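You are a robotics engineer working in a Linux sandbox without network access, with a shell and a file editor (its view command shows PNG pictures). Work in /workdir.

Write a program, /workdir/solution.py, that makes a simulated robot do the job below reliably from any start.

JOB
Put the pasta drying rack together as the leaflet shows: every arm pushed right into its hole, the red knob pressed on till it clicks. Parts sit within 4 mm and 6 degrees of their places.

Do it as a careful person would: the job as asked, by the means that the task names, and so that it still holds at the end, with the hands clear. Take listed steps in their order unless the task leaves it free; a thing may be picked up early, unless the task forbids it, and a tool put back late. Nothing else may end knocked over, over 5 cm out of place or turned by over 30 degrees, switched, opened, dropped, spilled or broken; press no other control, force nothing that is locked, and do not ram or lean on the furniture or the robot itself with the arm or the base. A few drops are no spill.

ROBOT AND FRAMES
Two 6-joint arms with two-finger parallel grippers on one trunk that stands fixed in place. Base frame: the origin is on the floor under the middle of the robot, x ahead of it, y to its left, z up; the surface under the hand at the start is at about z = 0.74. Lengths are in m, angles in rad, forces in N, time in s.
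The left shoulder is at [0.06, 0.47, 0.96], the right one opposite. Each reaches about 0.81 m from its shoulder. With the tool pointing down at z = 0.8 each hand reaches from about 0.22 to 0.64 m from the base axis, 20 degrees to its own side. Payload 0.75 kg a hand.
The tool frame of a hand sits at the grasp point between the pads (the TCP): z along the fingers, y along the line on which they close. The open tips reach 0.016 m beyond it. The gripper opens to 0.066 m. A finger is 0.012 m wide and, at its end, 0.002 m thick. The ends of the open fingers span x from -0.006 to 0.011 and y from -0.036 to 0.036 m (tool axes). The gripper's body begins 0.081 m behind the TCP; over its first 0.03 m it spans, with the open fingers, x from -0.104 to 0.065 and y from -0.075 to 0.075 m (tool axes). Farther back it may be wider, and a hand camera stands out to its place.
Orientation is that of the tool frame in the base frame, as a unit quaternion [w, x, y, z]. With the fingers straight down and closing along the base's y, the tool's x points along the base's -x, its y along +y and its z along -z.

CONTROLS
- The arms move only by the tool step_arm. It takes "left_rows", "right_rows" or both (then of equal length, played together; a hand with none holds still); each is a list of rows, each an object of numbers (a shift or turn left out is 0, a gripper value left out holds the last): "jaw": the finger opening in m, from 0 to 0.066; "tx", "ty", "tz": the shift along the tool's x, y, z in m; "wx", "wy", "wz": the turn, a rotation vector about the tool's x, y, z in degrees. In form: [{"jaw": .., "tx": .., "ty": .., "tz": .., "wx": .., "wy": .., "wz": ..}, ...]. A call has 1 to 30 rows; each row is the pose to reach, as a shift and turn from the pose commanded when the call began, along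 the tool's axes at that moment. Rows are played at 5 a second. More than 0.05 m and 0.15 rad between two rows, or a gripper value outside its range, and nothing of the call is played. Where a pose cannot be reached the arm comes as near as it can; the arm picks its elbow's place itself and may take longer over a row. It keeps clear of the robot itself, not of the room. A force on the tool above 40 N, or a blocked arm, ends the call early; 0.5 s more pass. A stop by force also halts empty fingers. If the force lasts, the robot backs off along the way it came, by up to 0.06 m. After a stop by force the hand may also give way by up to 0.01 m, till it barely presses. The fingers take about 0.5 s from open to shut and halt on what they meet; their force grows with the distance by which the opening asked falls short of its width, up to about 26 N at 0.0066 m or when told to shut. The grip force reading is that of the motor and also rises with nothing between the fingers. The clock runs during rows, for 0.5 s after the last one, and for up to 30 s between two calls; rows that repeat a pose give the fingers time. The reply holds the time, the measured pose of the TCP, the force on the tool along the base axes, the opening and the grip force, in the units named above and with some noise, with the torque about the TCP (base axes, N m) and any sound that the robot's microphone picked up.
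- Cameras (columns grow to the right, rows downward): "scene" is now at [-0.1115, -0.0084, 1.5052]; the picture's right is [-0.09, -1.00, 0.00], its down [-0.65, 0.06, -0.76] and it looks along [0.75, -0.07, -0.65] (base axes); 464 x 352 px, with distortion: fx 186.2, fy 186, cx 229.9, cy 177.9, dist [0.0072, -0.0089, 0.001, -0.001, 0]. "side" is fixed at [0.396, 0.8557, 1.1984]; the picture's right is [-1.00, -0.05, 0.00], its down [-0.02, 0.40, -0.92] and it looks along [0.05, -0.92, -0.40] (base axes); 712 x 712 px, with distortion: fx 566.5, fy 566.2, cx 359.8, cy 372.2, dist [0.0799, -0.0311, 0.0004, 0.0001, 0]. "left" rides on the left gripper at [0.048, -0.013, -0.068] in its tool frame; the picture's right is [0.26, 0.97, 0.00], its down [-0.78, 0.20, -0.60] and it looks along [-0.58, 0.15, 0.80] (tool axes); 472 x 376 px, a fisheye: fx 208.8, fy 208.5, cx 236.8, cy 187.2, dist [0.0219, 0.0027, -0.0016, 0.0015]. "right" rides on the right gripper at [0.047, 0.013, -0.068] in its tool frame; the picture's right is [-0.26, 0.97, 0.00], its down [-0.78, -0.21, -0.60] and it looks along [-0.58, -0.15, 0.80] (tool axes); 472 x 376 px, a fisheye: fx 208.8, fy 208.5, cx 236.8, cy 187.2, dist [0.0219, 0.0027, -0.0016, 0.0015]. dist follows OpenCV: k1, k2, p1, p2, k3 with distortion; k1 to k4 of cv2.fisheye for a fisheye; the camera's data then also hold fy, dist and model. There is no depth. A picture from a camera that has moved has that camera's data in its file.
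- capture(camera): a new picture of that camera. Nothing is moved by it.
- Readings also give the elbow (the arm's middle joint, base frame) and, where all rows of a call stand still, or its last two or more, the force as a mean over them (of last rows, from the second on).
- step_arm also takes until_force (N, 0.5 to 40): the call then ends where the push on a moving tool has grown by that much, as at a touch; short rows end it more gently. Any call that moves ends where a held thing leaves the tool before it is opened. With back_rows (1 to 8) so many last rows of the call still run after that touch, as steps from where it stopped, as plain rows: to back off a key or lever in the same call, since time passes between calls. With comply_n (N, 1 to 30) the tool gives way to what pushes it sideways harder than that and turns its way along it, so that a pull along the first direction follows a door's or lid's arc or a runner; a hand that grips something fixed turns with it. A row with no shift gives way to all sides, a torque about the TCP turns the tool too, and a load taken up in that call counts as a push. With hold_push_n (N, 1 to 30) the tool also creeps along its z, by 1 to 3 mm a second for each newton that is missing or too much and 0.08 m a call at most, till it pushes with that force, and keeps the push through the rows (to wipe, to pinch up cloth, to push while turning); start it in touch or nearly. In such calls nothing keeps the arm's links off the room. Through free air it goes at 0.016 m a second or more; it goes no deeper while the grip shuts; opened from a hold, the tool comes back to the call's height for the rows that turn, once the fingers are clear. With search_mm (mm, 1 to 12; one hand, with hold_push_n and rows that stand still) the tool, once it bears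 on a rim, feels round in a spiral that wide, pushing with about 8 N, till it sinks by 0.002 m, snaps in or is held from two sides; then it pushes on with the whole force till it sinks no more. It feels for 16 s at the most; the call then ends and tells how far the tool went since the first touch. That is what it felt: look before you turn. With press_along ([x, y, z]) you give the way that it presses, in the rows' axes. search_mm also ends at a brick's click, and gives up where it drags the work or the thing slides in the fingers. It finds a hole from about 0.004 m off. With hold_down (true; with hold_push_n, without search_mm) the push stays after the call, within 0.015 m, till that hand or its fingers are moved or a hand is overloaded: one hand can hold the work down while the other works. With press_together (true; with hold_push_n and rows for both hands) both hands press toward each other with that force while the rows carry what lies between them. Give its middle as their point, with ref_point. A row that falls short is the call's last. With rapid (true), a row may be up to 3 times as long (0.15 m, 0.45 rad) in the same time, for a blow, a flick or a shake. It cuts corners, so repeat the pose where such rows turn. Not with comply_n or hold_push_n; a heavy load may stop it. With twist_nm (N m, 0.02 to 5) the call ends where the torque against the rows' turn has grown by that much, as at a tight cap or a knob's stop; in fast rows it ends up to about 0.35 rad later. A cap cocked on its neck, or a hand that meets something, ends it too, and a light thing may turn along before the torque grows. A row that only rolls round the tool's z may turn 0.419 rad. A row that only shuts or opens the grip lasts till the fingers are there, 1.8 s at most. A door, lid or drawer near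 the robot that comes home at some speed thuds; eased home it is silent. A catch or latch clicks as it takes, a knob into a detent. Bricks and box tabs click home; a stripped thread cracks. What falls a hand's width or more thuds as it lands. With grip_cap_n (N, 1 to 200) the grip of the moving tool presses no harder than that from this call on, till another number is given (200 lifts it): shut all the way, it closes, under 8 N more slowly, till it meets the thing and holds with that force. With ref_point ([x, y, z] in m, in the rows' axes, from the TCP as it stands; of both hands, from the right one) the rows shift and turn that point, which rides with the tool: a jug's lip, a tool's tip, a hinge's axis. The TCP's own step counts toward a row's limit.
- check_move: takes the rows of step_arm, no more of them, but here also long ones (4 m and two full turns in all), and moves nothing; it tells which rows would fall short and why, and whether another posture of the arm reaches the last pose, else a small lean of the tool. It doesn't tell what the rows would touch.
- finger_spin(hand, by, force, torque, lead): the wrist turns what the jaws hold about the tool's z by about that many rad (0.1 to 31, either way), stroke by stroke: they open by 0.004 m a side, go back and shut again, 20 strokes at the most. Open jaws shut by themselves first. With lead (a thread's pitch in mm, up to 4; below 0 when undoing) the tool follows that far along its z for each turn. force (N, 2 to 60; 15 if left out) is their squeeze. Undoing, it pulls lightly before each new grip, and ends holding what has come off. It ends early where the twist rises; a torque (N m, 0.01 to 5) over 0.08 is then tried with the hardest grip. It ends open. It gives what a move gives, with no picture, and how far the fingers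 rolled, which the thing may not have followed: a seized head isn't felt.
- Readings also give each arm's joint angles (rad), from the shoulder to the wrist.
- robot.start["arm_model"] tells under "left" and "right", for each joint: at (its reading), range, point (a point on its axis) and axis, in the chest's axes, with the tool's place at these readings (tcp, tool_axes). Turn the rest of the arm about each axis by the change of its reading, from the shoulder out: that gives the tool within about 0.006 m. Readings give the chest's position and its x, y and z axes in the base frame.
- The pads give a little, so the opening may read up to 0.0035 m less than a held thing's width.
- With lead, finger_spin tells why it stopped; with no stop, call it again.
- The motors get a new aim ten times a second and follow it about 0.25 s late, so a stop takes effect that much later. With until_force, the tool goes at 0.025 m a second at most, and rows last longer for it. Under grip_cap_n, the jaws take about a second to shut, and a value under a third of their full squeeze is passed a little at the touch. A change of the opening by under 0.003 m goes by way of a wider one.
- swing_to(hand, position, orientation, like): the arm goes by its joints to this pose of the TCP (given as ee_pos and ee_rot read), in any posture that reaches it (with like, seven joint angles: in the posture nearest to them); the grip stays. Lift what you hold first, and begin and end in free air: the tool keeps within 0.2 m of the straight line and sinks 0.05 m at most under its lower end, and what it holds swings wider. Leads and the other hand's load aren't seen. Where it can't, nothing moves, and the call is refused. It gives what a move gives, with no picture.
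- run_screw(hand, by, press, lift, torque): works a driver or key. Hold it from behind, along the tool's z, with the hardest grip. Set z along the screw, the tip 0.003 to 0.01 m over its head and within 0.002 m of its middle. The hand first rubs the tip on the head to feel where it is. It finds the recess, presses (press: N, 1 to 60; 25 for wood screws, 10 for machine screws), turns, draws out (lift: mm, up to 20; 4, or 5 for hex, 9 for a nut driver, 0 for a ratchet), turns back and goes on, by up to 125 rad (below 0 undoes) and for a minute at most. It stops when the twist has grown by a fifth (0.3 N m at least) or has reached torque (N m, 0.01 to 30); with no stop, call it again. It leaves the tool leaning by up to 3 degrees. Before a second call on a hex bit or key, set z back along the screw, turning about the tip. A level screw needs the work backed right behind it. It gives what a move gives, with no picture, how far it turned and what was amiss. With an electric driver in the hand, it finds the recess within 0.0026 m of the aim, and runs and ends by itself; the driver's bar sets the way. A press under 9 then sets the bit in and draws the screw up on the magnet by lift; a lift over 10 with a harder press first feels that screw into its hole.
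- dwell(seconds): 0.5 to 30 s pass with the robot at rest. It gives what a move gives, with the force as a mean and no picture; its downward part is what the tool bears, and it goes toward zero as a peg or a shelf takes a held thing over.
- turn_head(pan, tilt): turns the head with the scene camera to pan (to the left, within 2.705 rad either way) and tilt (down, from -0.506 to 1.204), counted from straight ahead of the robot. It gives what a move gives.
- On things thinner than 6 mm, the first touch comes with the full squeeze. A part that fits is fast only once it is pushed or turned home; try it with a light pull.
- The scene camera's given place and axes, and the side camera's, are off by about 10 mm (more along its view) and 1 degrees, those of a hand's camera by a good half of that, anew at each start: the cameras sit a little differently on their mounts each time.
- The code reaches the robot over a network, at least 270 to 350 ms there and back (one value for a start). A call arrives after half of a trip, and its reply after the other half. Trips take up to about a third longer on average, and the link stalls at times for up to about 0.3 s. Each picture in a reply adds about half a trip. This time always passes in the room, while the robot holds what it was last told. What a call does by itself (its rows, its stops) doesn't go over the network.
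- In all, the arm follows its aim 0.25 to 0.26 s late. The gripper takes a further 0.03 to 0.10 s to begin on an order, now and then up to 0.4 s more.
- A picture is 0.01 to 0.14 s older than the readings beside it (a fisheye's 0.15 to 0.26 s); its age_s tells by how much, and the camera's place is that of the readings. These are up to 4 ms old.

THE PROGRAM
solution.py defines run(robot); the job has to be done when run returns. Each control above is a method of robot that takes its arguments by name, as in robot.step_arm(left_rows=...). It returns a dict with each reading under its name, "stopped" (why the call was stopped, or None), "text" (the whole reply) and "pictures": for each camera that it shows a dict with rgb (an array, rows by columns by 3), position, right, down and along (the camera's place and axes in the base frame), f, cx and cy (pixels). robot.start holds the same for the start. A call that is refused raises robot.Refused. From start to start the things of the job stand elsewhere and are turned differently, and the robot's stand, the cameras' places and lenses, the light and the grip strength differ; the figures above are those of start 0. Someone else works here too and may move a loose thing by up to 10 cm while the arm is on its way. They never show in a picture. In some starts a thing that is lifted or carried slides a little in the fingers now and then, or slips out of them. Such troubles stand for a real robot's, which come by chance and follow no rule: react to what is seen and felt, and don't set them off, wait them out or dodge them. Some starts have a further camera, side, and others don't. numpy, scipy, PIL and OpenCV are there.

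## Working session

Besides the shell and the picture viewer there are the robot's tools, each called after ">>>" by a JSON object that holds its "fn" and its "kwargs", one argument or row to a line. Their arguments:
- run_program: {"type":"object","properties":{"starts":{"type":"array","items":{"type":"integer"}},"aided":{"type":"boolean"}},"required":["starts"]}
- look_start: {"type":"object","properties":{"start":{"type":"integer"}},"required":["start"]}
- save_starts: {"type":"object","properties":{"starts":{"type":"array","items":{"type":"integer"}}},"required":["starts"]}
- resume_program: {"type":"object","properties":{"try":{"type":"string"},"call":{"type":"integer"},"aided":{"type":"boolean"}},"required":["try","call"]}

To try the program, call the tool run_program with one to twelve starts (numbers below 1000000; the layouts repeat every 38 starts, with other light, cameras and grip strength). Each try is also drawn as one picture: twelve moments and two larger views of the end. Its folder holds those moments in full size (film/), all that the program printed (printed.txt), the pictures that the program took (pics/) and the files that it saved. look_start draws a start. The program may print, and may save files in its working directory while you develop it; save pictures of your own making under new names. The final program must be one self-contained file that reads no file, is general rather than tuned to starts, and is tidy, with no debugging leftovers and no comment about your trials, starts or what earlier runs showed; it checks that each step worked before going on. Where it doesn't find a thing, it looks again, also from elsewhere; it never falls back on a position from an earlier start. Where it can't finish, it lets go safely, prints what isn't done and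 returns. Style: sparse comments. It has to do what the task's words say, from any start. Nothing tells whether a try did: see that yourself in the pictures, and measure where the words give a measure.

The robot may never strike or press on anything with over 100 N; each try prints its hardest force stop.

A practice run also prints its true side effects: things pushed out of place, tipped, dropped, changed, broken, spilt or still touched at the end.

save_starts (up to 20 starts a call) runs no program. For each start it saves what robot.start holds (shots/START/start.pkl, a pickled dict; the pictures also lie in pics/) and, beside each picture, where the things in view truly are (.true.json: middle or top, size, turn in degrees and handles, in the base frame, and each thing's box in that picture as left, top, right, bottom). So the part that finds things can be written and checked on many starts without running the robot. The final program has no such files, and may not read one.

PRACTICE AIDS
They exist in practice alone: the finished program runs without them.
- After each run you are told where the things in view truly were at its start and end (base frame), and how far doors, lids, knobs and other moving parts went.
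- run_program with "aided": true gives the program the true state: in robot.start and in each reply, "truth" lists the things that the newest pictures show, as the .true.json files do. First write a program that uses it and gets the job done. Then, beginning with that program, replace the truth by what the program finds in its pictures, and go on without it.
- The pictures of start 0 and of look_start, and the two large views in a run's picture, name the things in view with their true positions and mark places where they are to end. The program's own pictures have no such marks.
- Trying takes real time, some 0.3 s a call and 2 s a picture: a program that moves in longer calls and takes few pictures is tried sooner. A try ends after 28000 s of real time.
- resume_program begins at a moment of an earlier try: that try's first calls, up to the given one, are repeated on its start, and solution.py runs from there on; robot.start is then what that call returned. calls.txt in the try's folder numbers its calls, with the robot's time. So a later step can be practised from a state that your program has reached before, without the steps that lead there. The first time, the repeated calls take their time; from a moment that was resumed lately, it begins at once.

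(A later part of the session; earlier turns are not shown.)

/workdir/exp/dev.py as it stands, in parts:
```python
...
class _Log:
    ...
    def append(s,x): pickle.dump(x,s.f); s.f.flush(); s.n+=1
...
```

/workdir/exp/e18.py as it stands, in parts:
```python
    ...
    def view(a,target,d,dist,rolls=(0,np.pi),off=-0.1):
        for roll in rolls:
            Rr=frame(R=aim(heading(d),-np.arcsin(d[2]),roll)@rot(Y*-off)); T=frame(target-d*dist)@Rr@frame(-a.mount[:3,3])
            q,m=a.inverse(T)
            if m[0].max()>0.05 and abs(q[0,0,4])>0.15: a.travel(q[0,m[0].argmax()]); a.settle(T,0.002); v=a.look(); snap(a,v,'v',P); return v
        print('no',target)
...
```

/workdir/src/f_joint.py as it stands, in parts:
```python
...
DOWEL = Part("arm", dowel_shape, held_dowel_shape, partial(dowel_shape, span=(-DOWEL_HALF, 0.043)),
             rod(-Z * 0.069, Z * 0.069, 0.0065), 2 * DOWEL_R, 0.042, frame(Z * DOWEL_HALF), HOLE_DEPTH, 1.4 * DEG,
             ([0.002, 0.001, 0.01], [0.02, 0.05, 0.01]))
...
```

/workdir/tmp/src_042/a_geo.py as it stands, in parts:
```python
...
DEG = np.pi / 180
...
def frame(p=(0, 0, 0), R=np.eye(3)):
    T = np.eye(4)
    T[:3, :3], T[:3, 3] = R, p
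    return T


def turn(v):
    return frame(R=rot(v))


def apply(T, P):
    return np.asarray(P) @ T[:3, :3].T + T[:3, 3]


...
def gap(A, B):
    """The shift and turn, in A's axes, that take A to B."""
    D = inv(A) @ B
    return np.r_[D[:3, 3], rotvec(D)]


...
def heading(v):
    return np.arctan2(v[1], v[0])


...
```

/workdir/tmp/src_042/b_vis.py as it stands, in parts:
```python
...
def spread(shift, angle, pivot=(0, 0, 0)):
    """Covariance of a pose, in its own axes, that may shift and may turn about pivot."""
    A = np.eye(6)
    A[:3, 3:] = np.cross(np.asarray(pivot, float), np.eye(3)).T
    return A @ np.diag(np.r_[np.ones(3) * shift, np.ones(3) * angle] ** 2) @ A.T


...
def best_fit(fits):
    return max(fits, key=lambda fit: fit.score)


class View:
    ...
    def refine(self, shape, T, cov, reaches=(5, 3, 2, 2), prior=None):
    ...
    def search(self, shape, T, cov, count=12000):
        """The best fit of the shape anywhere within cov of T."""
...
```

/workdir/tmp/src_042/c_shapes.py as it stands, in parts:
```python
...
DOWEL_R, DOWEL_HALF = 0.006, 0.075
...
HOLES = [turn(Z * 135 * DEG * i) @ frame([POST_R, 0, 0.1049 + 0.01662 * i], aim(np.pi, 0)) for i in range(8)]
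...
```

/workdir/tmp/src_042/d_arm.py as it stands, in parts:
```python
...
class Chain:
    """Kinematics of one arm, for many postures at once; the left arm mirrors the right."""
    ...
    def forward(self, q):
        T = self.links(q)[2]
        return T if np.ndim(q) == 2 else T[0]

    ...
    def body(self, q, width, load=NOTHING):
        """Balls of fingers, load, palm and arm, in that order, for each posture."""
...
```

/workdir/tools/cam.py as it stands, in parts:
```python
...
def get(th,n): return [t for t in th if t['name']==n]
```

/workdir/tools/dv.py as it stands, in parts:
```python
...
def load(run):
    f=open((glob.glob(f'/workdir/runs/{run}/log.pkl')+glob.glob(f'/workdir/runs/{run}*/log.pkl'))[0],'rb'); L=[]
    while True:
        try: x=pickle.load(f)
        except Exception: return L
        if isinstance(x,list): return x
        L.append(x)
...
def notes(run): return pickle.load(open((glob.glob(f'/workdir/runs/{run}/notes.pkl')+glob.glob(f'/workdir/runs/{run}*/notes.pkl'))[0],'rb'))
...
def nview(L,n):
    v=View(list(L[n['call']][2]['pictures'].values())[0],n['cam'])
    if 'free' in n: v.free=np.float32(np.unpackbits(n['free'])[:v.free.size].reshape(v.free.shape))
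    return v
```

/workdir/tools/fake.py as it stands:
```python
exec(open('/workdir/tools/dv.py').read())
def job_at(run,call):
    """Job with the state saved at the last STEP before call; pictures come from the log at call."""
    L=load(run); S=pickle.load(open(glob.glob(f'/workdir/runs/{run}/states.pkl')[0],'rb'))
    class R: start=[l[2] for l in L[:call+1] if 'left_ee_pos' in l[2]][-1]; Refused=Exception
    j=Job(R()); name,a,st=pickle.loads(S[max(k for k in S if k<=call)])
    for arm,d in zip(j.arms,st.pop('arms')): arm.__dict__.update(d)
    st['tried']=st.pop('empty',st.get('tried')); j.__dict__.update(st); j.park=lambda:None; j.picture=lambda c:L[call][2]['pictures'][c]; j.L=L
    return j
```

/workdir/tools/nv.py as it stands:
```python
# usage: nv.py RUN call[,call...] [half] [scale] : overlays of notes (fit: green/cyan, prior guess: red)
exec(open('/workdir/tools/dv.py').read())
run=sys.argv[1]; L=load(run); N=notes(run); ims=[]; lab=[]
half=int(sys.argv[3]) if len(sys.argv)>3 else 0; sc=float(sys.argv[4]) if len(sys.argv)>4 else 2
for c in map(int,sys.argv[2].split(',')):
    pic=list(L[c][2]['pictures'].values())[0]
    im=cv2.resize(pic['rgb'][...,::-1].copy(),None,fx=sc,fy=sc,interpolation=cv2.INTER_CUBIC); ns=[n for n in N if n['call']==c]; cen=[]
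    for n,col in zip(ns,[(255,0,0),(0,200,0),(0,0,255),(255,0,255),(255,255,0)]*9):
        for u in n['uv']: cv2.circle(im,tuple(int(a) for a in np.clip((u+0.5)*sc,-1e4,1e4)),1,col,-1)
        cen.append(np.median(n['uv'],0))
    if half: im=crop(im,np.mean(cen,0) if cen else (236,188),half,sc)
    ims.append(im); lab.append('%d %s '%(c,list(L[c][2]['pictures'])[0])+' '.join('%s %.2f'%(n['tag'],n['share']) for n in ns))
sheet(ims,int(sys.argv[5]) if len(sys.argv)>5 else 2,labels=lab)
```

```bash
cd /workdir; awk '$1>=685 && $1<=716' runs/047_start108/dev.txt | cut -c1-220; grep -n "heard" runs/047_start108/dev.txt | cut -c1-200; echo; awk '$1>=160 && $1<=215' runs/047_start103/dev.txt | grep -v "creep\|cmp" | cut -c1-200; awk '$1>=536 && $1<=570' runs/047_start111/dev.txt | cut -c1-200
```

```text
 692    see held knob 0.85 0 [ 0.2  1.   0.5  0.7 -1.2 -0. ]
 693    see knob 0.78 1 [ 7.7 -3.9 -1.4  1.2  1.8  0. ]
 693      cmp 0.74 0.78 [  5.5   2.3 -34.1   2.4  -0.1   0. ] sd [3.2 1.4 0.6 1.2 1.9] read [ -0.1  -2.2 -35.1   1.    0.9]
 693      cmp 0.78 0.85 [  6.6   0.5 -33.9  -0.7   0.9   0. ] sd [0.7 1.3 0.9 1.3 0.9] read [ -0.1  -2.2 -35.1   1.    0.9]
 696      cmp 0.73 0.97 [ 1.  -1.4 -9.7  0.6 -1.1  0. ] sd [4.1 1.5 1.1 1.5 1.9] read [-0.2  0.3 -9.4  0.6 -0.4]
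 696      cmp 0.72 0.75 [-0.3 -1.3 -9.8 -1.9  0.4  0. ] sd [0.6 1.2 0.8 1.3 0.9] read [-0.2  0.3 -9.4  0.6 -0.4]
 697       creep [-0.1 -1.5 -6.5]
 698       creep [-0.2 -0.7 -5.2]
 699       creep [ 0.3 -0.7 -1.6]
 700       creep [ 0.3 -0.6 -1.4]
 701       creep [-0.3 -0.5  3.3]
 702       creep [-0.5 -0.7  8.1]
 703       creep [-0.6 -0.3 11.1]
 704    progress [9.6 0.7] [-2.   0.6] 32N [([0.461, 0.007, 1.0], -65.0, 1)] [0]
 710    progress [10.7  0.1] [-1.3  3.6] 31N [([0.467, 0.013, 1.0], -65.0, 2)] [2]
 714 TROUBLE Trouble("the knob didn't click") [('set_knob', 1656)]

 161    progress [29.6  4.8] [0.2 2.4] 3N {0: 28.6} [3]
 163    progress [30.8  8. ] [0.2 2.8] 3N {0: 29.6} [3]
 165    progress [33.3 11.3] [0.6 2.6] 3N {0: 29.0} [3]
 171    see rack 0.77 0 [-4.9 -4.  -1.  -1.2  0.1 -2.4]
 171   gauge 0 28.7 {0: 29.1}
 171 STEP set_dowel (1,)
 177 SURVEY t=222 real=244 foot [0.464 0.   ] [([0.455, 0.002, 0.753], -99.0, 0)] {'arm': 7, 'knob': 1, 'post': 0} {0: 29.1}
 177 TURN 43 82 [([0.455, 0.002, 0.867], 81.0, 0)]
 182    see post 0.84 0 [-1.   0.5  0.2 -0.1 -0.1  0.2]
 190   gripped right post 0.0398 [ 0.2 -0.  -0.1 -0.3 -0.  -0.2]
 190   place [0.46 0.  ] [0.464 0.   ]
 196   turned [ 0.4621 -0.0038] 122 [([0.455, 0.003, 0.867], 123.0, 0)] [([0.455, 0.003, 0.753], -57.0, 0)]
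 198   place [0.46 0.  ] [0.464 0.   ]
 202    see arm 0.90 0 [0.3 3.8 2.6 2.3 0.4 0.3]
 204    see arm 0.90 0 [-0.7  0.8  0.1  0.1  0.   0.2]
 211   gripped right arm 0.0105 [ 1.2 -0.   0.6 -0.1  0.4 -0.1]
 213 MOVED top knob [ 0.595 -0.385  0.773] [ 0.668 -0.394  0.761] 147
 213    see held arm 0.85 0 [ 0.4  0.4  0.8 -0.1 -0.7  0. ]
 537    progress [29.7  5.2] [ 1.9 -1.1] 0N {0: 28.7, 1: 28.6, 2: 29.0, 3: 28.5, 4: 29.3, 5: 28.3, 6: 20.8} [2]
 539    progress [34.4  5.8] [ 2.6 -0.6] 8N {0: 28.7, 1: 28.6, 2: 28.4, 3: 28.5, 4: 28.6, 5: 28.4, 6: 27.3} [2]
 545    see rack 0.56 0 [ 2.5  9.8 -0.1  0.4 -0.6  0.5]
 545 TROUBLE Unseen("arm 7 wasn't seen in its hole") [('set_dowel', 1636), ('seat_dowel', 1619), ('g', 1747), ('gauge', 1604)]
 554 SURVEY t=812 real=824 foot [ 0.484 -0.02 ] [([0.48, -0.02, 0.753], 141.0, 0)] {'arm': 1, 'knob': 1, 'post': 0} {0: 28.4, 1: 28.6, 2: 29.5, 3: 28.3, 4: 29.4, 5: 28.7, 6: 28.1}
 558    see rack 0.61 0 [ 2.5  8.4  0.2  0.1 -0.6  0.4]
 558 TROUBLE Unseen("arm 7 wasn't seen in its hole") [('set_dowel', 1636), ('seat_dowel', 1619), ('g', 1747), ('gauge', 1604)]
 564 SURVEY t=829 real=836 foot [ 0.484 -0.02 ] [([0.48, -0.02, 0.753], 141.0, 0)] {'arm': 1, 'knob': 1, 'post': 0} {0: 28.4, 1: 28.6, 2: 29.5, 3: 28.3, 4: 29.4, 5: 28.7, 6: 28.1}
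 568    see rack 0.61 0 [ 2.6  8.8  0.   0.3 -0.6  0.6]
 568 TROUBLE Unseen("arm 7 wasn't seen in its hole") [('set_dowel', 1636), ('seat_dowel', 1619), ('g', 1747), ('gauge', 1604)]
```

```bash
cd /workdir; cat > tmp/q.py <<'EOF'
exec(open('/workdir/tools/dv.py').read())
L=load('047_start108')
for i in range(696,716):
    n,k,o=L[i]; t=[x for x in o.get('truth',[]) if x['name'] in('top knob',)]
    print(i,n,{a:b for a,b in k.items() if 'rows' not in a and a not in('like','position','orientation')},o.get('heard'),np.round(o.get('right_ee_pos',0),4),o.get('right_wrist_force'),[(x['centre'],x['tilt']) for x in t])
print([ (i,l[2].get('heard')) for i,l in enumerate(L) if l[2].get('heard')])
print(L[705][2]['text'])
print([x for x in L[716][2]['truth'] if x['name']=='top knob'])
L=load('047_start104')
j=[i for i,l in enumerate(L) if l[2].get('heard')]; print(j)
for i in range(j[-1]-6,j[-1]+6):
    n,k,o=L[i]; t=[x for x in o.get('truth',[]) if x['name'] in('top knob',)]
    print(i,n,{a:b for a,b in k.items() if 'rows' not in a and a not in('like','position','orientation')},o.get('heard'),np.round(o.get('right_ee_pos',0),4),o.get('right_wrist_force'),[(x['centre'],x['tilt']) for x in t])
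EOF
python tmp/q.py; ls runs/047_start108; cat runs/047_start108/printed.txt | head -20; grep -c "snap" runs/04[67]*/dev.txt
```

```text
696 capture {'camera': 'left'} None 0 None [([0.46, 0.006, 1.02], 1)]
697 step_arm {} None [0.4587 0.0067 1.0365] [2.8, 2.4, 3.9] [([0.46, 0.006, 1.017], 1)]
698 step_arm {} None [0.4594 0.007  1.0352] [-1.5, -0.7, 3.5] [([0.46, 0.007, 1.017], 1)]
699 step_arm {} None [0.4594 0.0076 1.0317] [-4.4, -5.9, 1.1] [([0.461, 0.007, 1.013], 1)]
700 step_arm {} None [0.4595 0.0077 1.0315] [-4.7, -5.1, 0.9] [([0.461, 0.007, 1.013], 1)]
701 step_arm {} None [0.4599 0.0072 1.0267] [1.6, 1.0, 5.1] [([0.461, 0.006, 1.008], 1)]
702 step_arm {} None [0.46   0.0069 1.0219] [-0.7, -1.2, 2.7] [([0.461, 0.006, 1.003], 1)]
703 step_arm {} None [0.4603 0.0071 1.0189] [1.0, 2.9, 5.6] [([0.461, 0.007, 1.0], 1)]
704 capture {'camera': 'left'} None 0 None [([0.461, 0.007, 1.0], 1)]
705 step_arm {'hold_push_n': 4, 'press_along': [0.6920134107117493, 0.056584801501565404, 0.719663532238587]} None [0.4614 0.0085 1.0181] [1.2, 3.2, 8.7] [([0.462, 0.008, 1.0], 1)]
706 step_arm {'hold_push_n': 8, 'press_along': [0.7018674765434605, 0.05895409687371596, 0.7098636910226636]} None [0.4622 0.0093 1.0183] [2.1, 3.2, 10.9] [([0.463, 0.009, 1.0], 1)]
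707 step_arm {'hold_push_n': 14, 'press_along': [0.7098969420617567, 0.0591613135864045, 0.7018164080627478]} None [0.4638 0.0105 1.0184] [5.4, 5.7, 17.7] [([0.465, 0.011, 1.0], 1)]
708 step_arm {'hold_push_n': 22, 'press_along': [0.7294344019876966, 0.061439411024192404, 0.6812860280160248]} None [0.4665 0.0129 1.0177] [7.7, 8.2, 25.9] [([0.467, 0.013, 1.0], 2)]
709 swing_to {'hand': 'right'} None [0.4666 0.0124 1.0182] [-0.5, -0.5, -1.8] [([0.467, 0.013, 1.0], 2)]
710 capture {'camera': 'left'} None 0 None [([0.467, 0.013, 1.0], 2)]
711 step_arm {} None [0.4665 0.0124 1.0182] [-0.6, -0.3, -2.6] [([0.467, 0.013, 1.0], 2)]
712 step_arm {'grip_cap_n': 200} None [0.4667 0.0124 1.0182] [0.1, -0.8, -2.0] [([0.461, 0.006, 1.0], 0)]
713 step_arm {'grip_cap_n': 200} None [0.4668 0.0124 1.0185] [-0.1, -0.6, -1.8] [([0.461, 0.006, 1.0], 0)]
714 step_arm {} None [ 0.4441 -0.0188  1.0536] [9.2, 11.3, -0.1] [([0.461, 0.006, 1.0], 0)]
715 step_arm {'grip_cap_n': 200} None [ 0.4441 -0.0191  1.0534] [9.0, 12.5, 0.2] [([0.461, 0.006, 1.0], 0)]
[]
t: 931.2
left_ee_pos: [0.3877, 0.0697, 1.0412]
left_ee_rot: [0.43, 0.364, 0.802, -0.196]
left_wrist_force: [-1.3, 2.1, 0.4]
left_mean force: [-1.77, 2.48, 0.68]
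left_moment: [0.04, 0.03, -0.01]
left_width: 0.0655
left_grasp_force: 0.2
left_joint angles: [0.899, 0.037, 0.0, 1.895, -0.162, 0.23, 0.185]
left_elbow: [0.104, 0.415, 1.2579]
right_ee_pos: [0.4614, 0.0085, 1.0181]
right_ee_rot: [0.349, -0.422, 0.816, 0.183]
right_wrist_force: [1.2, 3.2, 8.7]
right_mean force: [1.63, 2.33, 7.47]
right_moment: [-0.34, 0.13, 0.04]
right_width: 0.0328
right_grasp_force: 31.8
right_joint angles: [0.846, 0.452, 0.0, 1.281, 0.147, 0.607, -0.195]
right_elbow: [0.1821, -0.3319, 1.204]
right joints allow a turn about the tool's z of: [3.142, -2.793]
chest position: [-0.0001, 0.0001, 0.9601]
chest axes: [[1.0, 0.0, 0.0001], [0.0, 1.0, 0.0], [-0.0001, 0.0, 1.0]]
head pan, tilt: [0.0, 0.852]
[{'name': 'top knob', 'centre': [0.461, 0.006, 1.0], 'size': [0.035, 0.035, 0.043], 'yaw': -65.0, 'tilt': 0, 'foot_top_z': [0.978, 1.021]}]
[697]
691 step_arm {} None [ 0.4505 -0.0028  1.0301] [-7.3, -11.6, -2.5] [([0.455, -0.01, 1.014], 1)]
692 step_arm {} None [ 0.451  -0.0018  1.0285] [-8.4, -13.7, -4.8] [([0.456, -0.009, 1.013], 1)]
693 step_arm {} None [ 0.4518 -0.0002  1.0276] [0.3, 0.3, 3.7] [([0.456, -0.007, 1.012], 0)]
694 step_arm {} None [ 0.4509 -0.0013  1.0235] [10.1, 14.6, 1.7] [([0.456, -0.009, 1.008], 1)]
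695 step_arm {} None [ 0.4497 -0.0011  1.0193] [4.0, 4.8, 3.9] [([0.455, -0.008, 1.004], 0)]
696 capture {'camera': 'left'} None 0 None [([0.455, -0.008, 1.003], 0)]
697 step_arm {'hold_push_n': 4, 'press_along': [0.7316158018103177, 0.07646176241336368, 0.6774156164645811]} snap [ 0.4506 -0.0005  1.0148] [2.0, 2.7, 8.1] [([0.456, -0.008, 1.0], 0)]
698 swing_to {'hand': 'right'} None [ 0.4506 -0.0005  1.0148] [2.9, 5.3, 1.1] [([0.456, -0.008, 1.0], 0)]
699 step_arm {} None [ 0.4505 -0.0004  1.0148] [2.1, 5.5, -0.2] [([0.456, -0.008, 1.0], 0)]
700 step_arm {'grip_cap_n': 200} None [ 0.4503 -0.0004  1.0148] [0.6, 1.7, -1.0] [([0.456, -0.009, 1.0], 0)]
701 step_arm {'grip_cap_n': 200} None [ 0.4507 -0.0006  1.015 ] [2.6, 3.1, -0.8] [([0.456, -0.009, 1.0], 0)]
702 step_arm {} None [ 0.4239 -0.026   1.0492] [9.5, 13.3, 1.1] [([0.456, -0.009, 1.0], 0)]
calls.txt
dev.txt
film
film.png
log.pkl
notes.pkl
pics
printed.txt
solution.py
states.pkl
CRASH Trouble('the knob is out of reach')
runs/046_start76/dev.txt:1
runs/046_start77/dev.txt:1
runs/046_start78/dev.txt:1
runs/046_start79/dev.txt:1
runs/046_start80/dev.txt:1
runs/046_start81/dev.txt:1
runs/046_start82/dev.txt:1
runs/046_start83/dev.txt:1
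runs/046_start84/dev.txt:1
runs/046_start85/dev.txt:1
runs/046_start86/dev.txt:1
runs/046_start87/dev.txt:1
runs/047_start100/dev.txt:1
runs/047_start102/dev.txt:1
runs/047_start103/dev.txt:0
runs/047_start104/dev.txt:1
runs/047_start105/dev.txt:1
runs/047_start106/dev.txt:1
runs/047_start107/dev.txt:1
runs/047_start108/dev.txt:0
runs/047_start109/dev.txt:1
runs/047_start110/dev.txt:1
runs/047_start111/dev.txt:0
runs/047_start113/dev.txt:1
```

```bash
cd /workdir; cat > tmp/q.py <<'EOF'
exec(open('/workdir/tools/dv.py').read())
for d in sorted(glob.glob('runs/04[267]_*')):
    L=load(d[5:]); 
    j=[i for i,l in enumerate(L) if 'hold_push_n' in l[1]]
    if not j: continue
    j=j[0]; h=[k for k in L[j][1] if 'rows' in k][0][:-5]
    kn=lambda i:[x for x in L[i][2]['truth'] if x['name']=='top knob'][0]
    try: print(d[5:],[(i-j,l[2]['heard']) for i,l in enumerate(L) if l[2].get('heard')],[kn(i)['centre'][2] for i in range(j-4,j+1)],kn(j+1)['foot_top_z'],'tilt',kn(j-1)['tilt'],kn(j)['tilt'],'Fz',L[j][2][h+'_wrist_force'][2],flush=True)
    except Exception as e: print(d,e)
    del L
EOF
python tmp/q.py
```

```text
042_start51 [(0, 'snap')] [1.005, 1.005, 1.001, 1.001, 1.0] [0.978, 1.021] tilt 1 0 Fz 8.1
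042_start52 [(0, 'snap')] [1.011, 1.008, 1.005, 1.004, 1.0] [0.978, 1.021] tilt 1 0 Fz 7.2
042_start53 [(0, 'snap')] [1.005, 1.005, 1.001, 1.001, 1.0] [0.978, 1.021] tilt 0 0 Fz 8.0
042_start54 [(0, 'snap')] [1.006, 1.006, 1.001, 1.001, 1.0] [0.978, 1.022] tilt 1 1 Fz 6.3
042_start55 [(0, 'snap')] [1.004, 1.004, 1.001, 1.001, 1.0] [0.978, 1.021] tilt 1 0 Fz 7.3
042_start56 [(0, 'snap')] [1.005, 1.005, 1.001, 1.001, 1.0] [0.978, 1.021] tilt 1 0 Fz 8.5
042_start57 [(0, 'snap')] [1.01, 1.006, 1.002, 1.002, 1.0] [0.978, 1.021] tilt 0 0 Fz 8.4
042_start58 [(0, 'snap')] [1.011, 1.007, 1.003, 1.003, 1.0] [0.978, 1.022] tilt 1 1 Fz 12.2
042_start59 [(0, 'snap')] [1.011, 1.01, 1.004, 1.003, 1.0] [0.978, 1.021] tilt 1 0 Fz 8.5
042_start60 [(0, 'snap')] [1.006, 1.006, 1.001, 1.001, 1.0] [0.978, 1.021] tilt 0 1 Fz 7.4
042_start61 [(0, 'snap')] [1.008, 1.004, 1.002, 1.002, 1.0] [0.978, 1.021] tilt 0 0 Fz 10.8
046_start76 [(0, 'snap')] [1.012, 1.008, 1.004, 1.004, 1.0] [0.978, 1.021] tilt 0 0 Fz 8.4
046_start77 [(0, 'snap')] [1.008, 1.007, 1.001, 1.001, 1.0] [0.978, 1.021] tilt 1 0 Fz 8.1
046_start78 [(0, 'snap')] [1.011, 1.006, 1.003, 1.002, 1.0] [0.978, 1.021] tilt 2 1 Fz 8.0
046_start79 [(0, 'snap')] [1.005, 1.005, 1.001, 1.001, 1.0] [0.978, 1.021] tilt 0 0 Fz 6.8
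046_start80 [(0, 'snap')] [1.005, 1.005, 1.001, 1.001, 1.0] [0.978, 1.021] tilt 1 1 Fz 8.4
046_start81 [(0, 'snap')] [1.004, 1.004, 1.001, 1.001, 1.0] [0.978, 1.021] tilt 0 0 Fz 7.2
046_start82 [(0, 'snap')] [1.004, 1.004, 1.001, 1.001, 1.0] [0.978, 1.021] tilt 0 0 Fz 8.2
046_start83 [(0, 'snap')] [1.012, 1.009, 1.004, 1.004, 1.0] [0.978, 1.021] tilt 1 0 Fz 7.2
046_start84 [(0, 'snap')] [1.011, 1.007, 1.004, 1.003, 1.0] [0.978, 1.021] tilt 0 0 Fz 8.7
046_start85 [(0, 'snap')] [1.005, 1.005, 1.001, 1.001, 1.0] [0.978, 1.021] tilt 1 0 Fz 8.0
046_start86 [(0, 'snap')] [1.012, 1.007, 1.004, 1.003, 1.0] [0.978, 1.021] tilt 1 0 Fz 7.4
046_start87 [(0, 'snap')] [1.006, 1.005, 1.002, 1.002, 1.0] [0.978, 1.021] tilt 0 0 Fz 7.4
047_start100 [(0, 'snap')] [1.011, 1.008, 1.004, 1.004, 1.0] [0.978, 1.021] tilt 0 0 Fz 9.6
047_start102 [(0, 'snap')] [1.005, 1.005, 1.001, 1.001, 1.0] [0.978, 1.022] tilt 0 1 Fz 7.9
047_start104 [(0, 'snap')] [1.012, 1.008, 1.004, 1.003, 1.0] [0.978, 1.021] tilt 0 0 Fz 8.1
047_start105 [(0, 'snap')] [1.011, 1.008, 1.003, 1.003, 1.0] [0.978, 1.021] tilt 0 0 Fz 6.8
047_start106 [(0, 'snap')] [1.006, 1.005, 1.001, 1.001, 1.0] [0.978, 1.021] tilt 0 0 Fz 7.6
047_start107 [(0, 'snap')] [1.012, 1.01, 1.003, 1.001, 1.0] [0.978, 1.021] tilt 1 1 Fz 8.2
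047_start108 [] [1.008, 1.003, 1.0, 1.0, 1.0] [0.978, 1.022] tilt 1 1 Fz 8.7
047_start109 [(0, 'snap')] [1.01, 1.007, 1.003, 1.003, 1.0] [0.978, 1.022] tilt 1 1 Fz 6.8
047_start110 [(0, 'snap')] [1.011, 1.008, 1.004, 1.003, 1.0] [0.978, 1.021] tilt 0 0 Fz 9.2
047_start113 [(0, 'snap')] [1.009, 1.005, 1.002, 1.002, 1.0] [0.978, 1.022] tilt 1 1 Fz 7.8
```

```bash
cd /workdir; python tools/nv.py 047_start111 545,558 0 2 2; cp tmp/a.png tmp/b.png; python tools/nv.py 047_start110 612,606 0 2 2 2>/dev/null || python tools/nv.py 047_start110 612 0 2 2; python tools/nv.py 047_start100 360 0 2 2; cp tmp/a.png tmp/c.png
```

```text
(no output)
```

View /workdir/tmp/b.png

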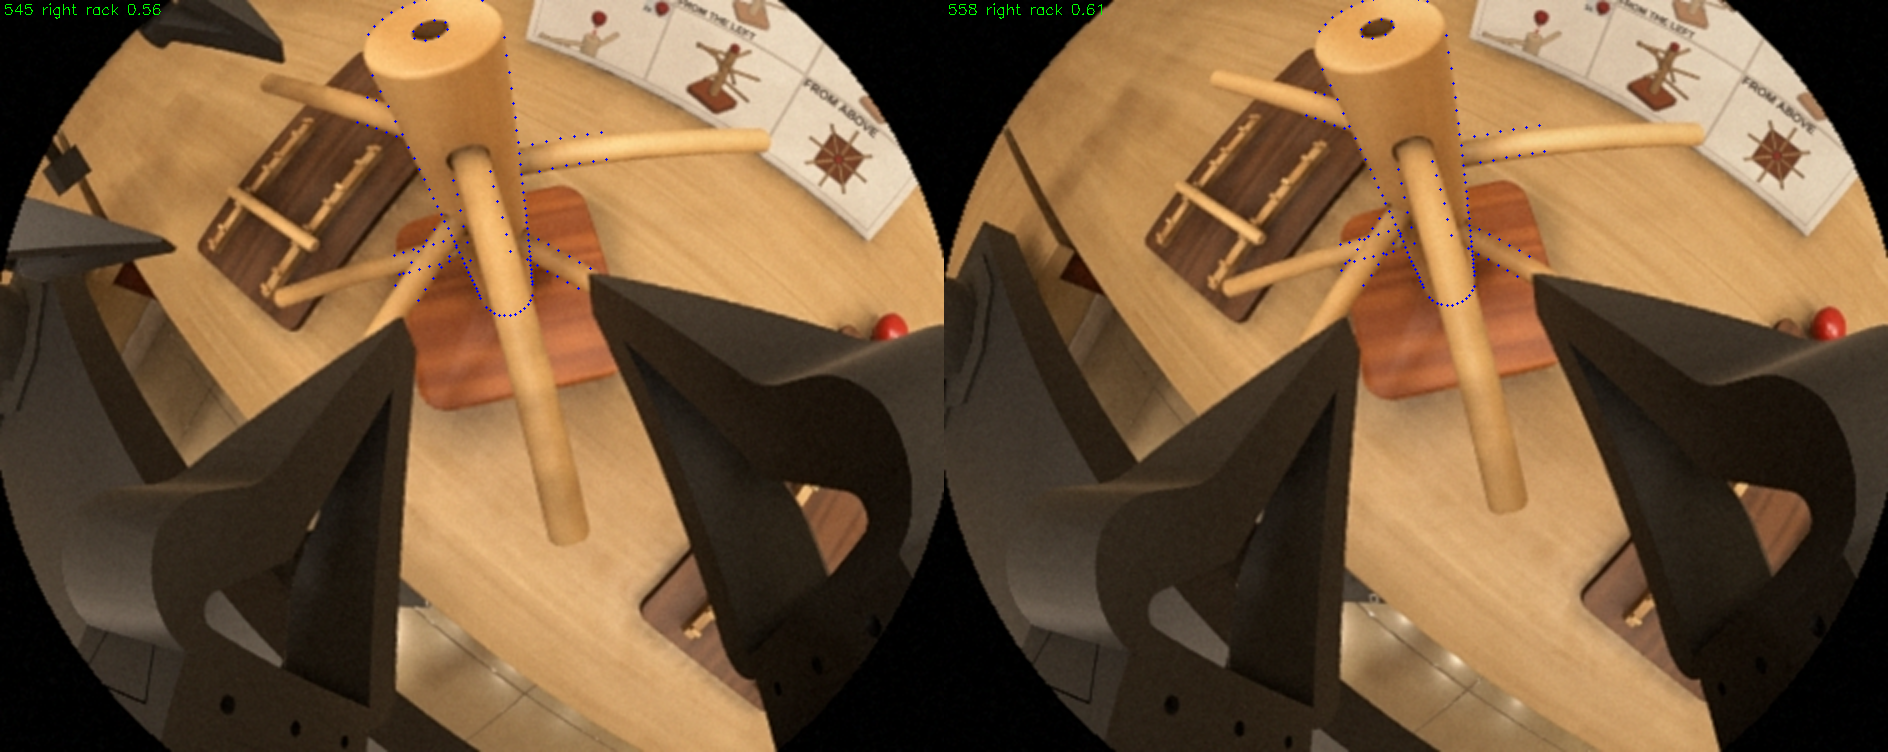

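```bash
cd /workdir; cat > tmp/q.py <<'EOF'
exec(open('/workdir/tools/dv.py').read())
import re
def cases(pref):
    for d in sorted(glob.glob('runs/%s*'%pref)):
        out=[]; i=None
        for l in open(d+'/dev.txt'):
            m=re.search(r'STEP set_dowel \((\d)',l)
            if m: i=int(m.group(1))
            if "wasn't seen in its hole" in l: out.append((int(l.split()[0]),i))
        if out: yield d[5:],out[:2]
for pref in ('046','047'):
  for r,cs in cases(pref):
    L=load(r); N=notes(r)
    for c,i in cs:
        n=[n for n in N if n['call']==c and n['tag']=='rack'][0]; v=nview(L,n); sh=partial(rack_shape,count=i+1)
        cov=spread(0.003,[0.02,0.02,0.15],Z*0.2)
        fs=[v.refine(sh,n['T']@turn(Z*a*DEG),cov) for a in range(-12,13,3)]
        print(r,c,i,'%.2f'%n['share'],[('%.1f'%(gap(n['T'],f.pose)[5]/DEG),'%.0f'%f.score) for f in fs], 'truth yaw',[t['yaw'] for t in L[c][2]['truth'] if t['name']=='rack post'],'fit %.1f'%(heading(n['T'][:,0])/DEG))
    del L
EOF
python tmp/q.py
```

```text
046_start78 593 5 0.62 [('-13.5', '24'), ('-10.1', '25'), ('-0.8', '38'), ('-0.1', '41'), ('-0.1', '42'), ('1.9', '39'), ('1.9', '39'), ('10.9', '18'), ('12.8', '24')] truth yaw [-63.0] fit -64.5
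046_start83 503 5 0.54 [('-12.2', '21'), ('-11.1', '24'), ('-5.4', '22'), ('-2.4', '21'), ('2.0', '30'), ('2.6', '28'), ('4.5', '27'), ('6.4', '20'), ('13.1', '20')] truth yaw [-70.0] fit -72.7
046_start85 617 6 0.60 [('-13.1', '25'), ('-10.6', '17'), ('-4.1', '15'), ('-0.6', '28'), ('0.4', '35'), ('2.8', '36'), ('2.9', '35'), ('6.9', '15'), ('13.1', '21')] truth yaw [152.0] fit 150.0
047_start100 360 3 0.64 [('-12.8', '22'), ('-9.2', '27'), ('-3.8', '26'), ('0.0', '41'), ('0.0', '41'), ('1.4', '32'), ('2.8', '30'), ('9.1', '24'), ('12.2', '27')] truth yaw [-148.0] fit -151.2
047_start109 593 6 0.58 [('-12.8', '25'), ('-8.1', '31'), ('-4.7', '28'), ('0.1', '39'), ('0.0', '40'), ('0.1', '41'), ('2.5', '36'), ('7.5', '24'), ('13.2', '20')] truth yaw [144.0] fit 142.0
047_start110 612 6 0.65 [('-13.0', '44'), ('-9.3', '41'), ('-3.4', '49'), ('-3.3', '49'), ('-0.0', '58'), ('0.1', '57'), ('2.0', '45'), ('10.2', '41'), ('12.6', '39')] truth yaw [14.0] fit 15.8Traceback (most recent call last):
  File "/workdir/tmp/q.py", line 12, in <module>
    for r,cs in cases(pref):
                ~~~~~^^^^^^
  File "/workdir/tmp/q.py", line 9, in cases
    if "wasn't seen in its hole" in l: out.append((int(l.split()[0]),i))
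                                                   ~~~^^^^^^^^^^^^^^
ValueError: invalid literal for int() with base 10: 'raise'
```

```bash
cd /workdir; cat > tmp/gz.py <<'EOF'
exec(open('/workdir/tools/dv.py').read())
import re
C=[]
for d in sorted(glob.glob('runs/04[67]_*')):
    r=d[5:]; cs=[]; i=None
    for l in open(d+'/dev.txt'):
        m=re.search(r'STEP set_dowel \((\d)',l)
        if m: i=int(m.group(1))
        m=re.match(r'\s*(\d+)\s+(gauge|TROUBLE Unseen\("arm \d wasn)',l)
        if m: cs.append((int(m.group(1)),i))
    L=load(r); N=notes(r)
    for c,i in cs:
        n=[n for n in N if n['call']==c and n['tag']=='rack'][0]; tr=L[c][2]['truth']
        try:
            p=np.array([t for t in tr if t['name']=='rack post'][0]['centre']); f=np.array([t for t in tr if t['name']=='rack foot'][0]['centre'])
            dd=[np.array(t['centre']) for t in tr if t['name']=='drying arm' and abs(t['centre'][2]-(0.8485+0.01662*i))<0.007][0]
        except IndexError: continue
        ax=p+(p-f)*[1,1,0]*(dd[2]-p[2])/0.105
        C.append((r,c,i,list(L[c][2]['pictures'].values())[0],n,0.095-norm((dd-ax)[:2])))
    del L
pickle.dump(C,open('tmp/gauges.pkl','wb')); print(len(C))
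EOF
python tmp/gz.py; cat > tmp/q.py <<'EOF'
exec(open('/workdir/tools/dv.py').read())
C=pickle.load(open('tmp/gauges.pkl','rb'))
def old(view,rack,i):
    H, cov = rack @ HOLES[i], spread([0.0015, 0.0015, 0.002], 0.03, Z * 0.05)
    return H,best_fit(view.refine(DOWEL.sunk_shape, H @ frame(Z * (d - DOWEL_HALF)), cov) for d in np.arange(0.003, 0.034, 0.003))
def yaws(view,rack,i):
    H, cov = rack @ HOLES[i], spread([0.0015, 0.0015, 0.002], 0.03, Z * 0.05)
    return H,best_fit(view.refine(DOWEL.sunk_shape, rack@turn(Z*a*DEG)@HOLES[i] @ frame(Z * (d - DOWEL_HALF)), cov) for d in np.arange(0.003, 0.034, 0.003) for a in (-5,-2.5,0,2.5,5))
def srch(view,rack,i):
    H=rack@HOLES[i]
    return H,view.search(DOWEL.sunk_shape,H@frame(Z*(0.025-DOWEL_HALF)),spread([0.0015,0.0015,0.007],[0.05,0.02,0.01],Z*0.06))
R={f.__name__:[] for f in (old,yaws,srch)}
for r,c,i,pic,n,true in C:
    v=View(pic,n['cam']); v.free=np.float32(np.unpackbits(n['free'])[:v.free.size].reshape(v.free.shape))
    for f in (old,yaws,srch):
        H,fit=f(v,n['T'],i); R[f.__name__].append((1000*(apply(inv(H)@fit.pose,Z*DOWEL_HALF)[2]-true),fit.share))
for k,x in R.items():
    x=np.array(x); e=x[:,0]; ok=x[:,1]>=0.45
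    print(k,'unseen',(~ok).sum(),'median %.2f'%np.median(e[ok]),'mad sd %.2f'%(1.48*np.median(abs(e[ok]-np.median(e[ok])))),'outliers',[(C[j][0][-3:],C[j][1],round(e[j],1),round(x[j,1],2)) for j in np.flatnonzero(ok&(abs(e)>3))],'share pct',np.percentile(x[:,1],[0,2,10,50]).round(2))
EOF
python tmp/q.py 2>&1 | sed 's/np.float64//g'
```

```text
217
old unseen 13 median -0.35 mad sd 1.07 outliers [('t76', 254, (-3.7), (0.81)), ('t78', 194, (-3.1), (0.86)), ('t78', 583, (-5.1), (0.85)), ('t79', 634, (-17.6), (0.51)), ('t84', 145, (-5.4), (0.8)), ('103', 412, (-5.1), (0.47)), ('103', 557, (-4.6), (0.88)), ('105', 219, (-7.6), (0.47)), ('109', 607, (3.9), (0.5)), ('110', 443, (-3.8), (0.8)), ('110', 600, (-5.8), (0.83))] share pct [0.32 0.36 0.75 0.86]
yaws unseen 0 median -0.36 mad sd 1.04 outliers [('t76', 254, (-3.7), (0.81)), ('t78', 194, (-3.1), (0.86)), ('t78', 583, (-5.1), (0.85)), ('t79', 634, (-5.0), (0.83)), ('t84', 145, (-5.4), (0.8)), ('t85', 617, (-3.7), (0.79)), ('103', 412, (-4.6), (0.88)), ('103', 557, (-4.6), (0.88)), ('105', 219, (-9.5), (0.84)), ('110', 443, (-3.8), (0.8)), ('110', 600, (-5.8), (0.83))] share pct [0.72 0.77 0.8  0.86]
srch unseen 0 median -0.32 mad sd 0.96 outliers [('t76', 254, (-3.4), (0.81)), ('t78', 194, (-3.2), (0.86)), ('t78', 583, (-4.4), (0.83)), ('t79', 634, (-5.0), (0.83)), ('t80', 262, (-3.1), (0.85)), ('t84', 145, (-5.4), (0.8)), ('t85', 617, (-3.3), (0.8)), ('103', 412, (-4.4), (0.88)), ('103', 557, (-4.2), (0.89)), ('110', 600, (-5.3), (0.81))] share pct [0.72 0.76 0.8  0.86]
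```

```bash
cd /workdir; cat > tmp/q.py <<'EOF'
exec(open('/workdir/tools/fake.py').read())
L=load('047_start103'); last=None
ch=Chain('right')
for i,(n,k,o) in enumerate(L[:220]):
    t=[x for x in o.get('truth',[]) if x['name']=='top knob']
    if t and (t[0]['centre'],t[0]['tilt'])!=last or 199<=i<=214:
        if t: last=(t[0]['centre'],t[0]['tilt'])
        s=''
        if 'right_ee_pos' in o:
            q=np.delete(o['right_joint angles'],2); b=ch.body(q,o['right_width'])[0]; d=norm(b[:,:3]-[0.595,-0.385,0.779],axis=1)-b[:,3]-0.0175
            s='pos %s az %.0f pitch %.0f room %.3f ball %d'%(o['right_ee_pos'],heading(ch.forward(q)[:,2])/DEG,-np.arcsin(ch.forward(q)[2,2])/DEG,d.min(),d.argmin())
        print(i,n,o.get('t'),t and last,s,o.get('heard'))
EOF
python tmp/q.py
```

```text
0 start 0.0 ([0.595, -0.385, 0.773], 0) pos [0.3497, -0.0371, 0.958] az -124 pitch 89 room 0.408 ball 11 None
199 swing_to 257.8 ([0.595, -0.385, 0.773], 0) pos [0.3667, -0.3397, 1.0254] az -49 pitch 77 room 0.297 ball 8 None
200 swing_to 259.5 ([0.595, -0.385, 0.773], 0) pos [0.335, -0.2475, 0.9015] az -95 pitch 55 room 0.259 ball 8 None
201 step_arm 260.9 ([0.595, -0.385, 0.773], 0) pos [0.3354, -0.2475, 0.9015] az -95 pitch 55 room 0.269 ball 8 None
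202 capture None ([0.595, -0.385, 0.773], 0)  None
203 swing_to 263.0 ([0.595, -0.385, 0.773], 0) pos [0.3297, -0.2803, 0.8029] az -98 pitch 54 room 0.224 ball 21 None
204 capture None ([0.595, -0.385, 0.773], 0)  None
205 step_arm 265.2 ([0.595, -0.385, 0.773], 0) pos [0.3285, -0.2956, 0.7845] az -98 pitch 54 room 0.211 ball 21 None
206 capture None ([0.595, -0.385, 0.773], 0)  None
207 step_arm 266.9 ([0.595, -0.385, 0.773], 0) pos [0.3274, -0.3028, 0.771] az -98 pitch 55 room 0.204 ball 21 None
208 step_arm 267.9 ([0.595, -0.385, 0.773], 0) pos [0.3265, -0.3049, 0.7698] az -98 pitch 55 room 0.203 ball 21 None
209 step_arm 269.0 ([0.595, -0.385, 0.773], 0) pos [0.3267, -0.3056, 0.7716] az -98 pitch 54 room 0.203 ball 21 None
210 step_arm 270.4 ([0.595, -0.385, 0.773], 0) pos [0.3268, -0.3053, 0.7726] az -98 pitch 55 room 0.203 ball 21 None
211 step_arm 271.8 ([0.67, -0.394, 0.761], 143) pos [0.327, -0.3039, 0.7727] az -98 pitch 55 room 0.204 ball 21 None
212 step_arm 274.4 ([0.668, -0.394, 0.761], 147) pos [0.3266, -0.3041, 0.8223] az -98 pitch 55 room 0.223 ball 16 None
213 capture None ([0.668, -0.394, 0.761], 147)  None
214 swing_to 277.0 ([0.668, -0.394, 0.761], 147) pos [0.3277, -0.3032, 0.8229] az -98 pitch 55 room 0.224 ball 16 None
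```

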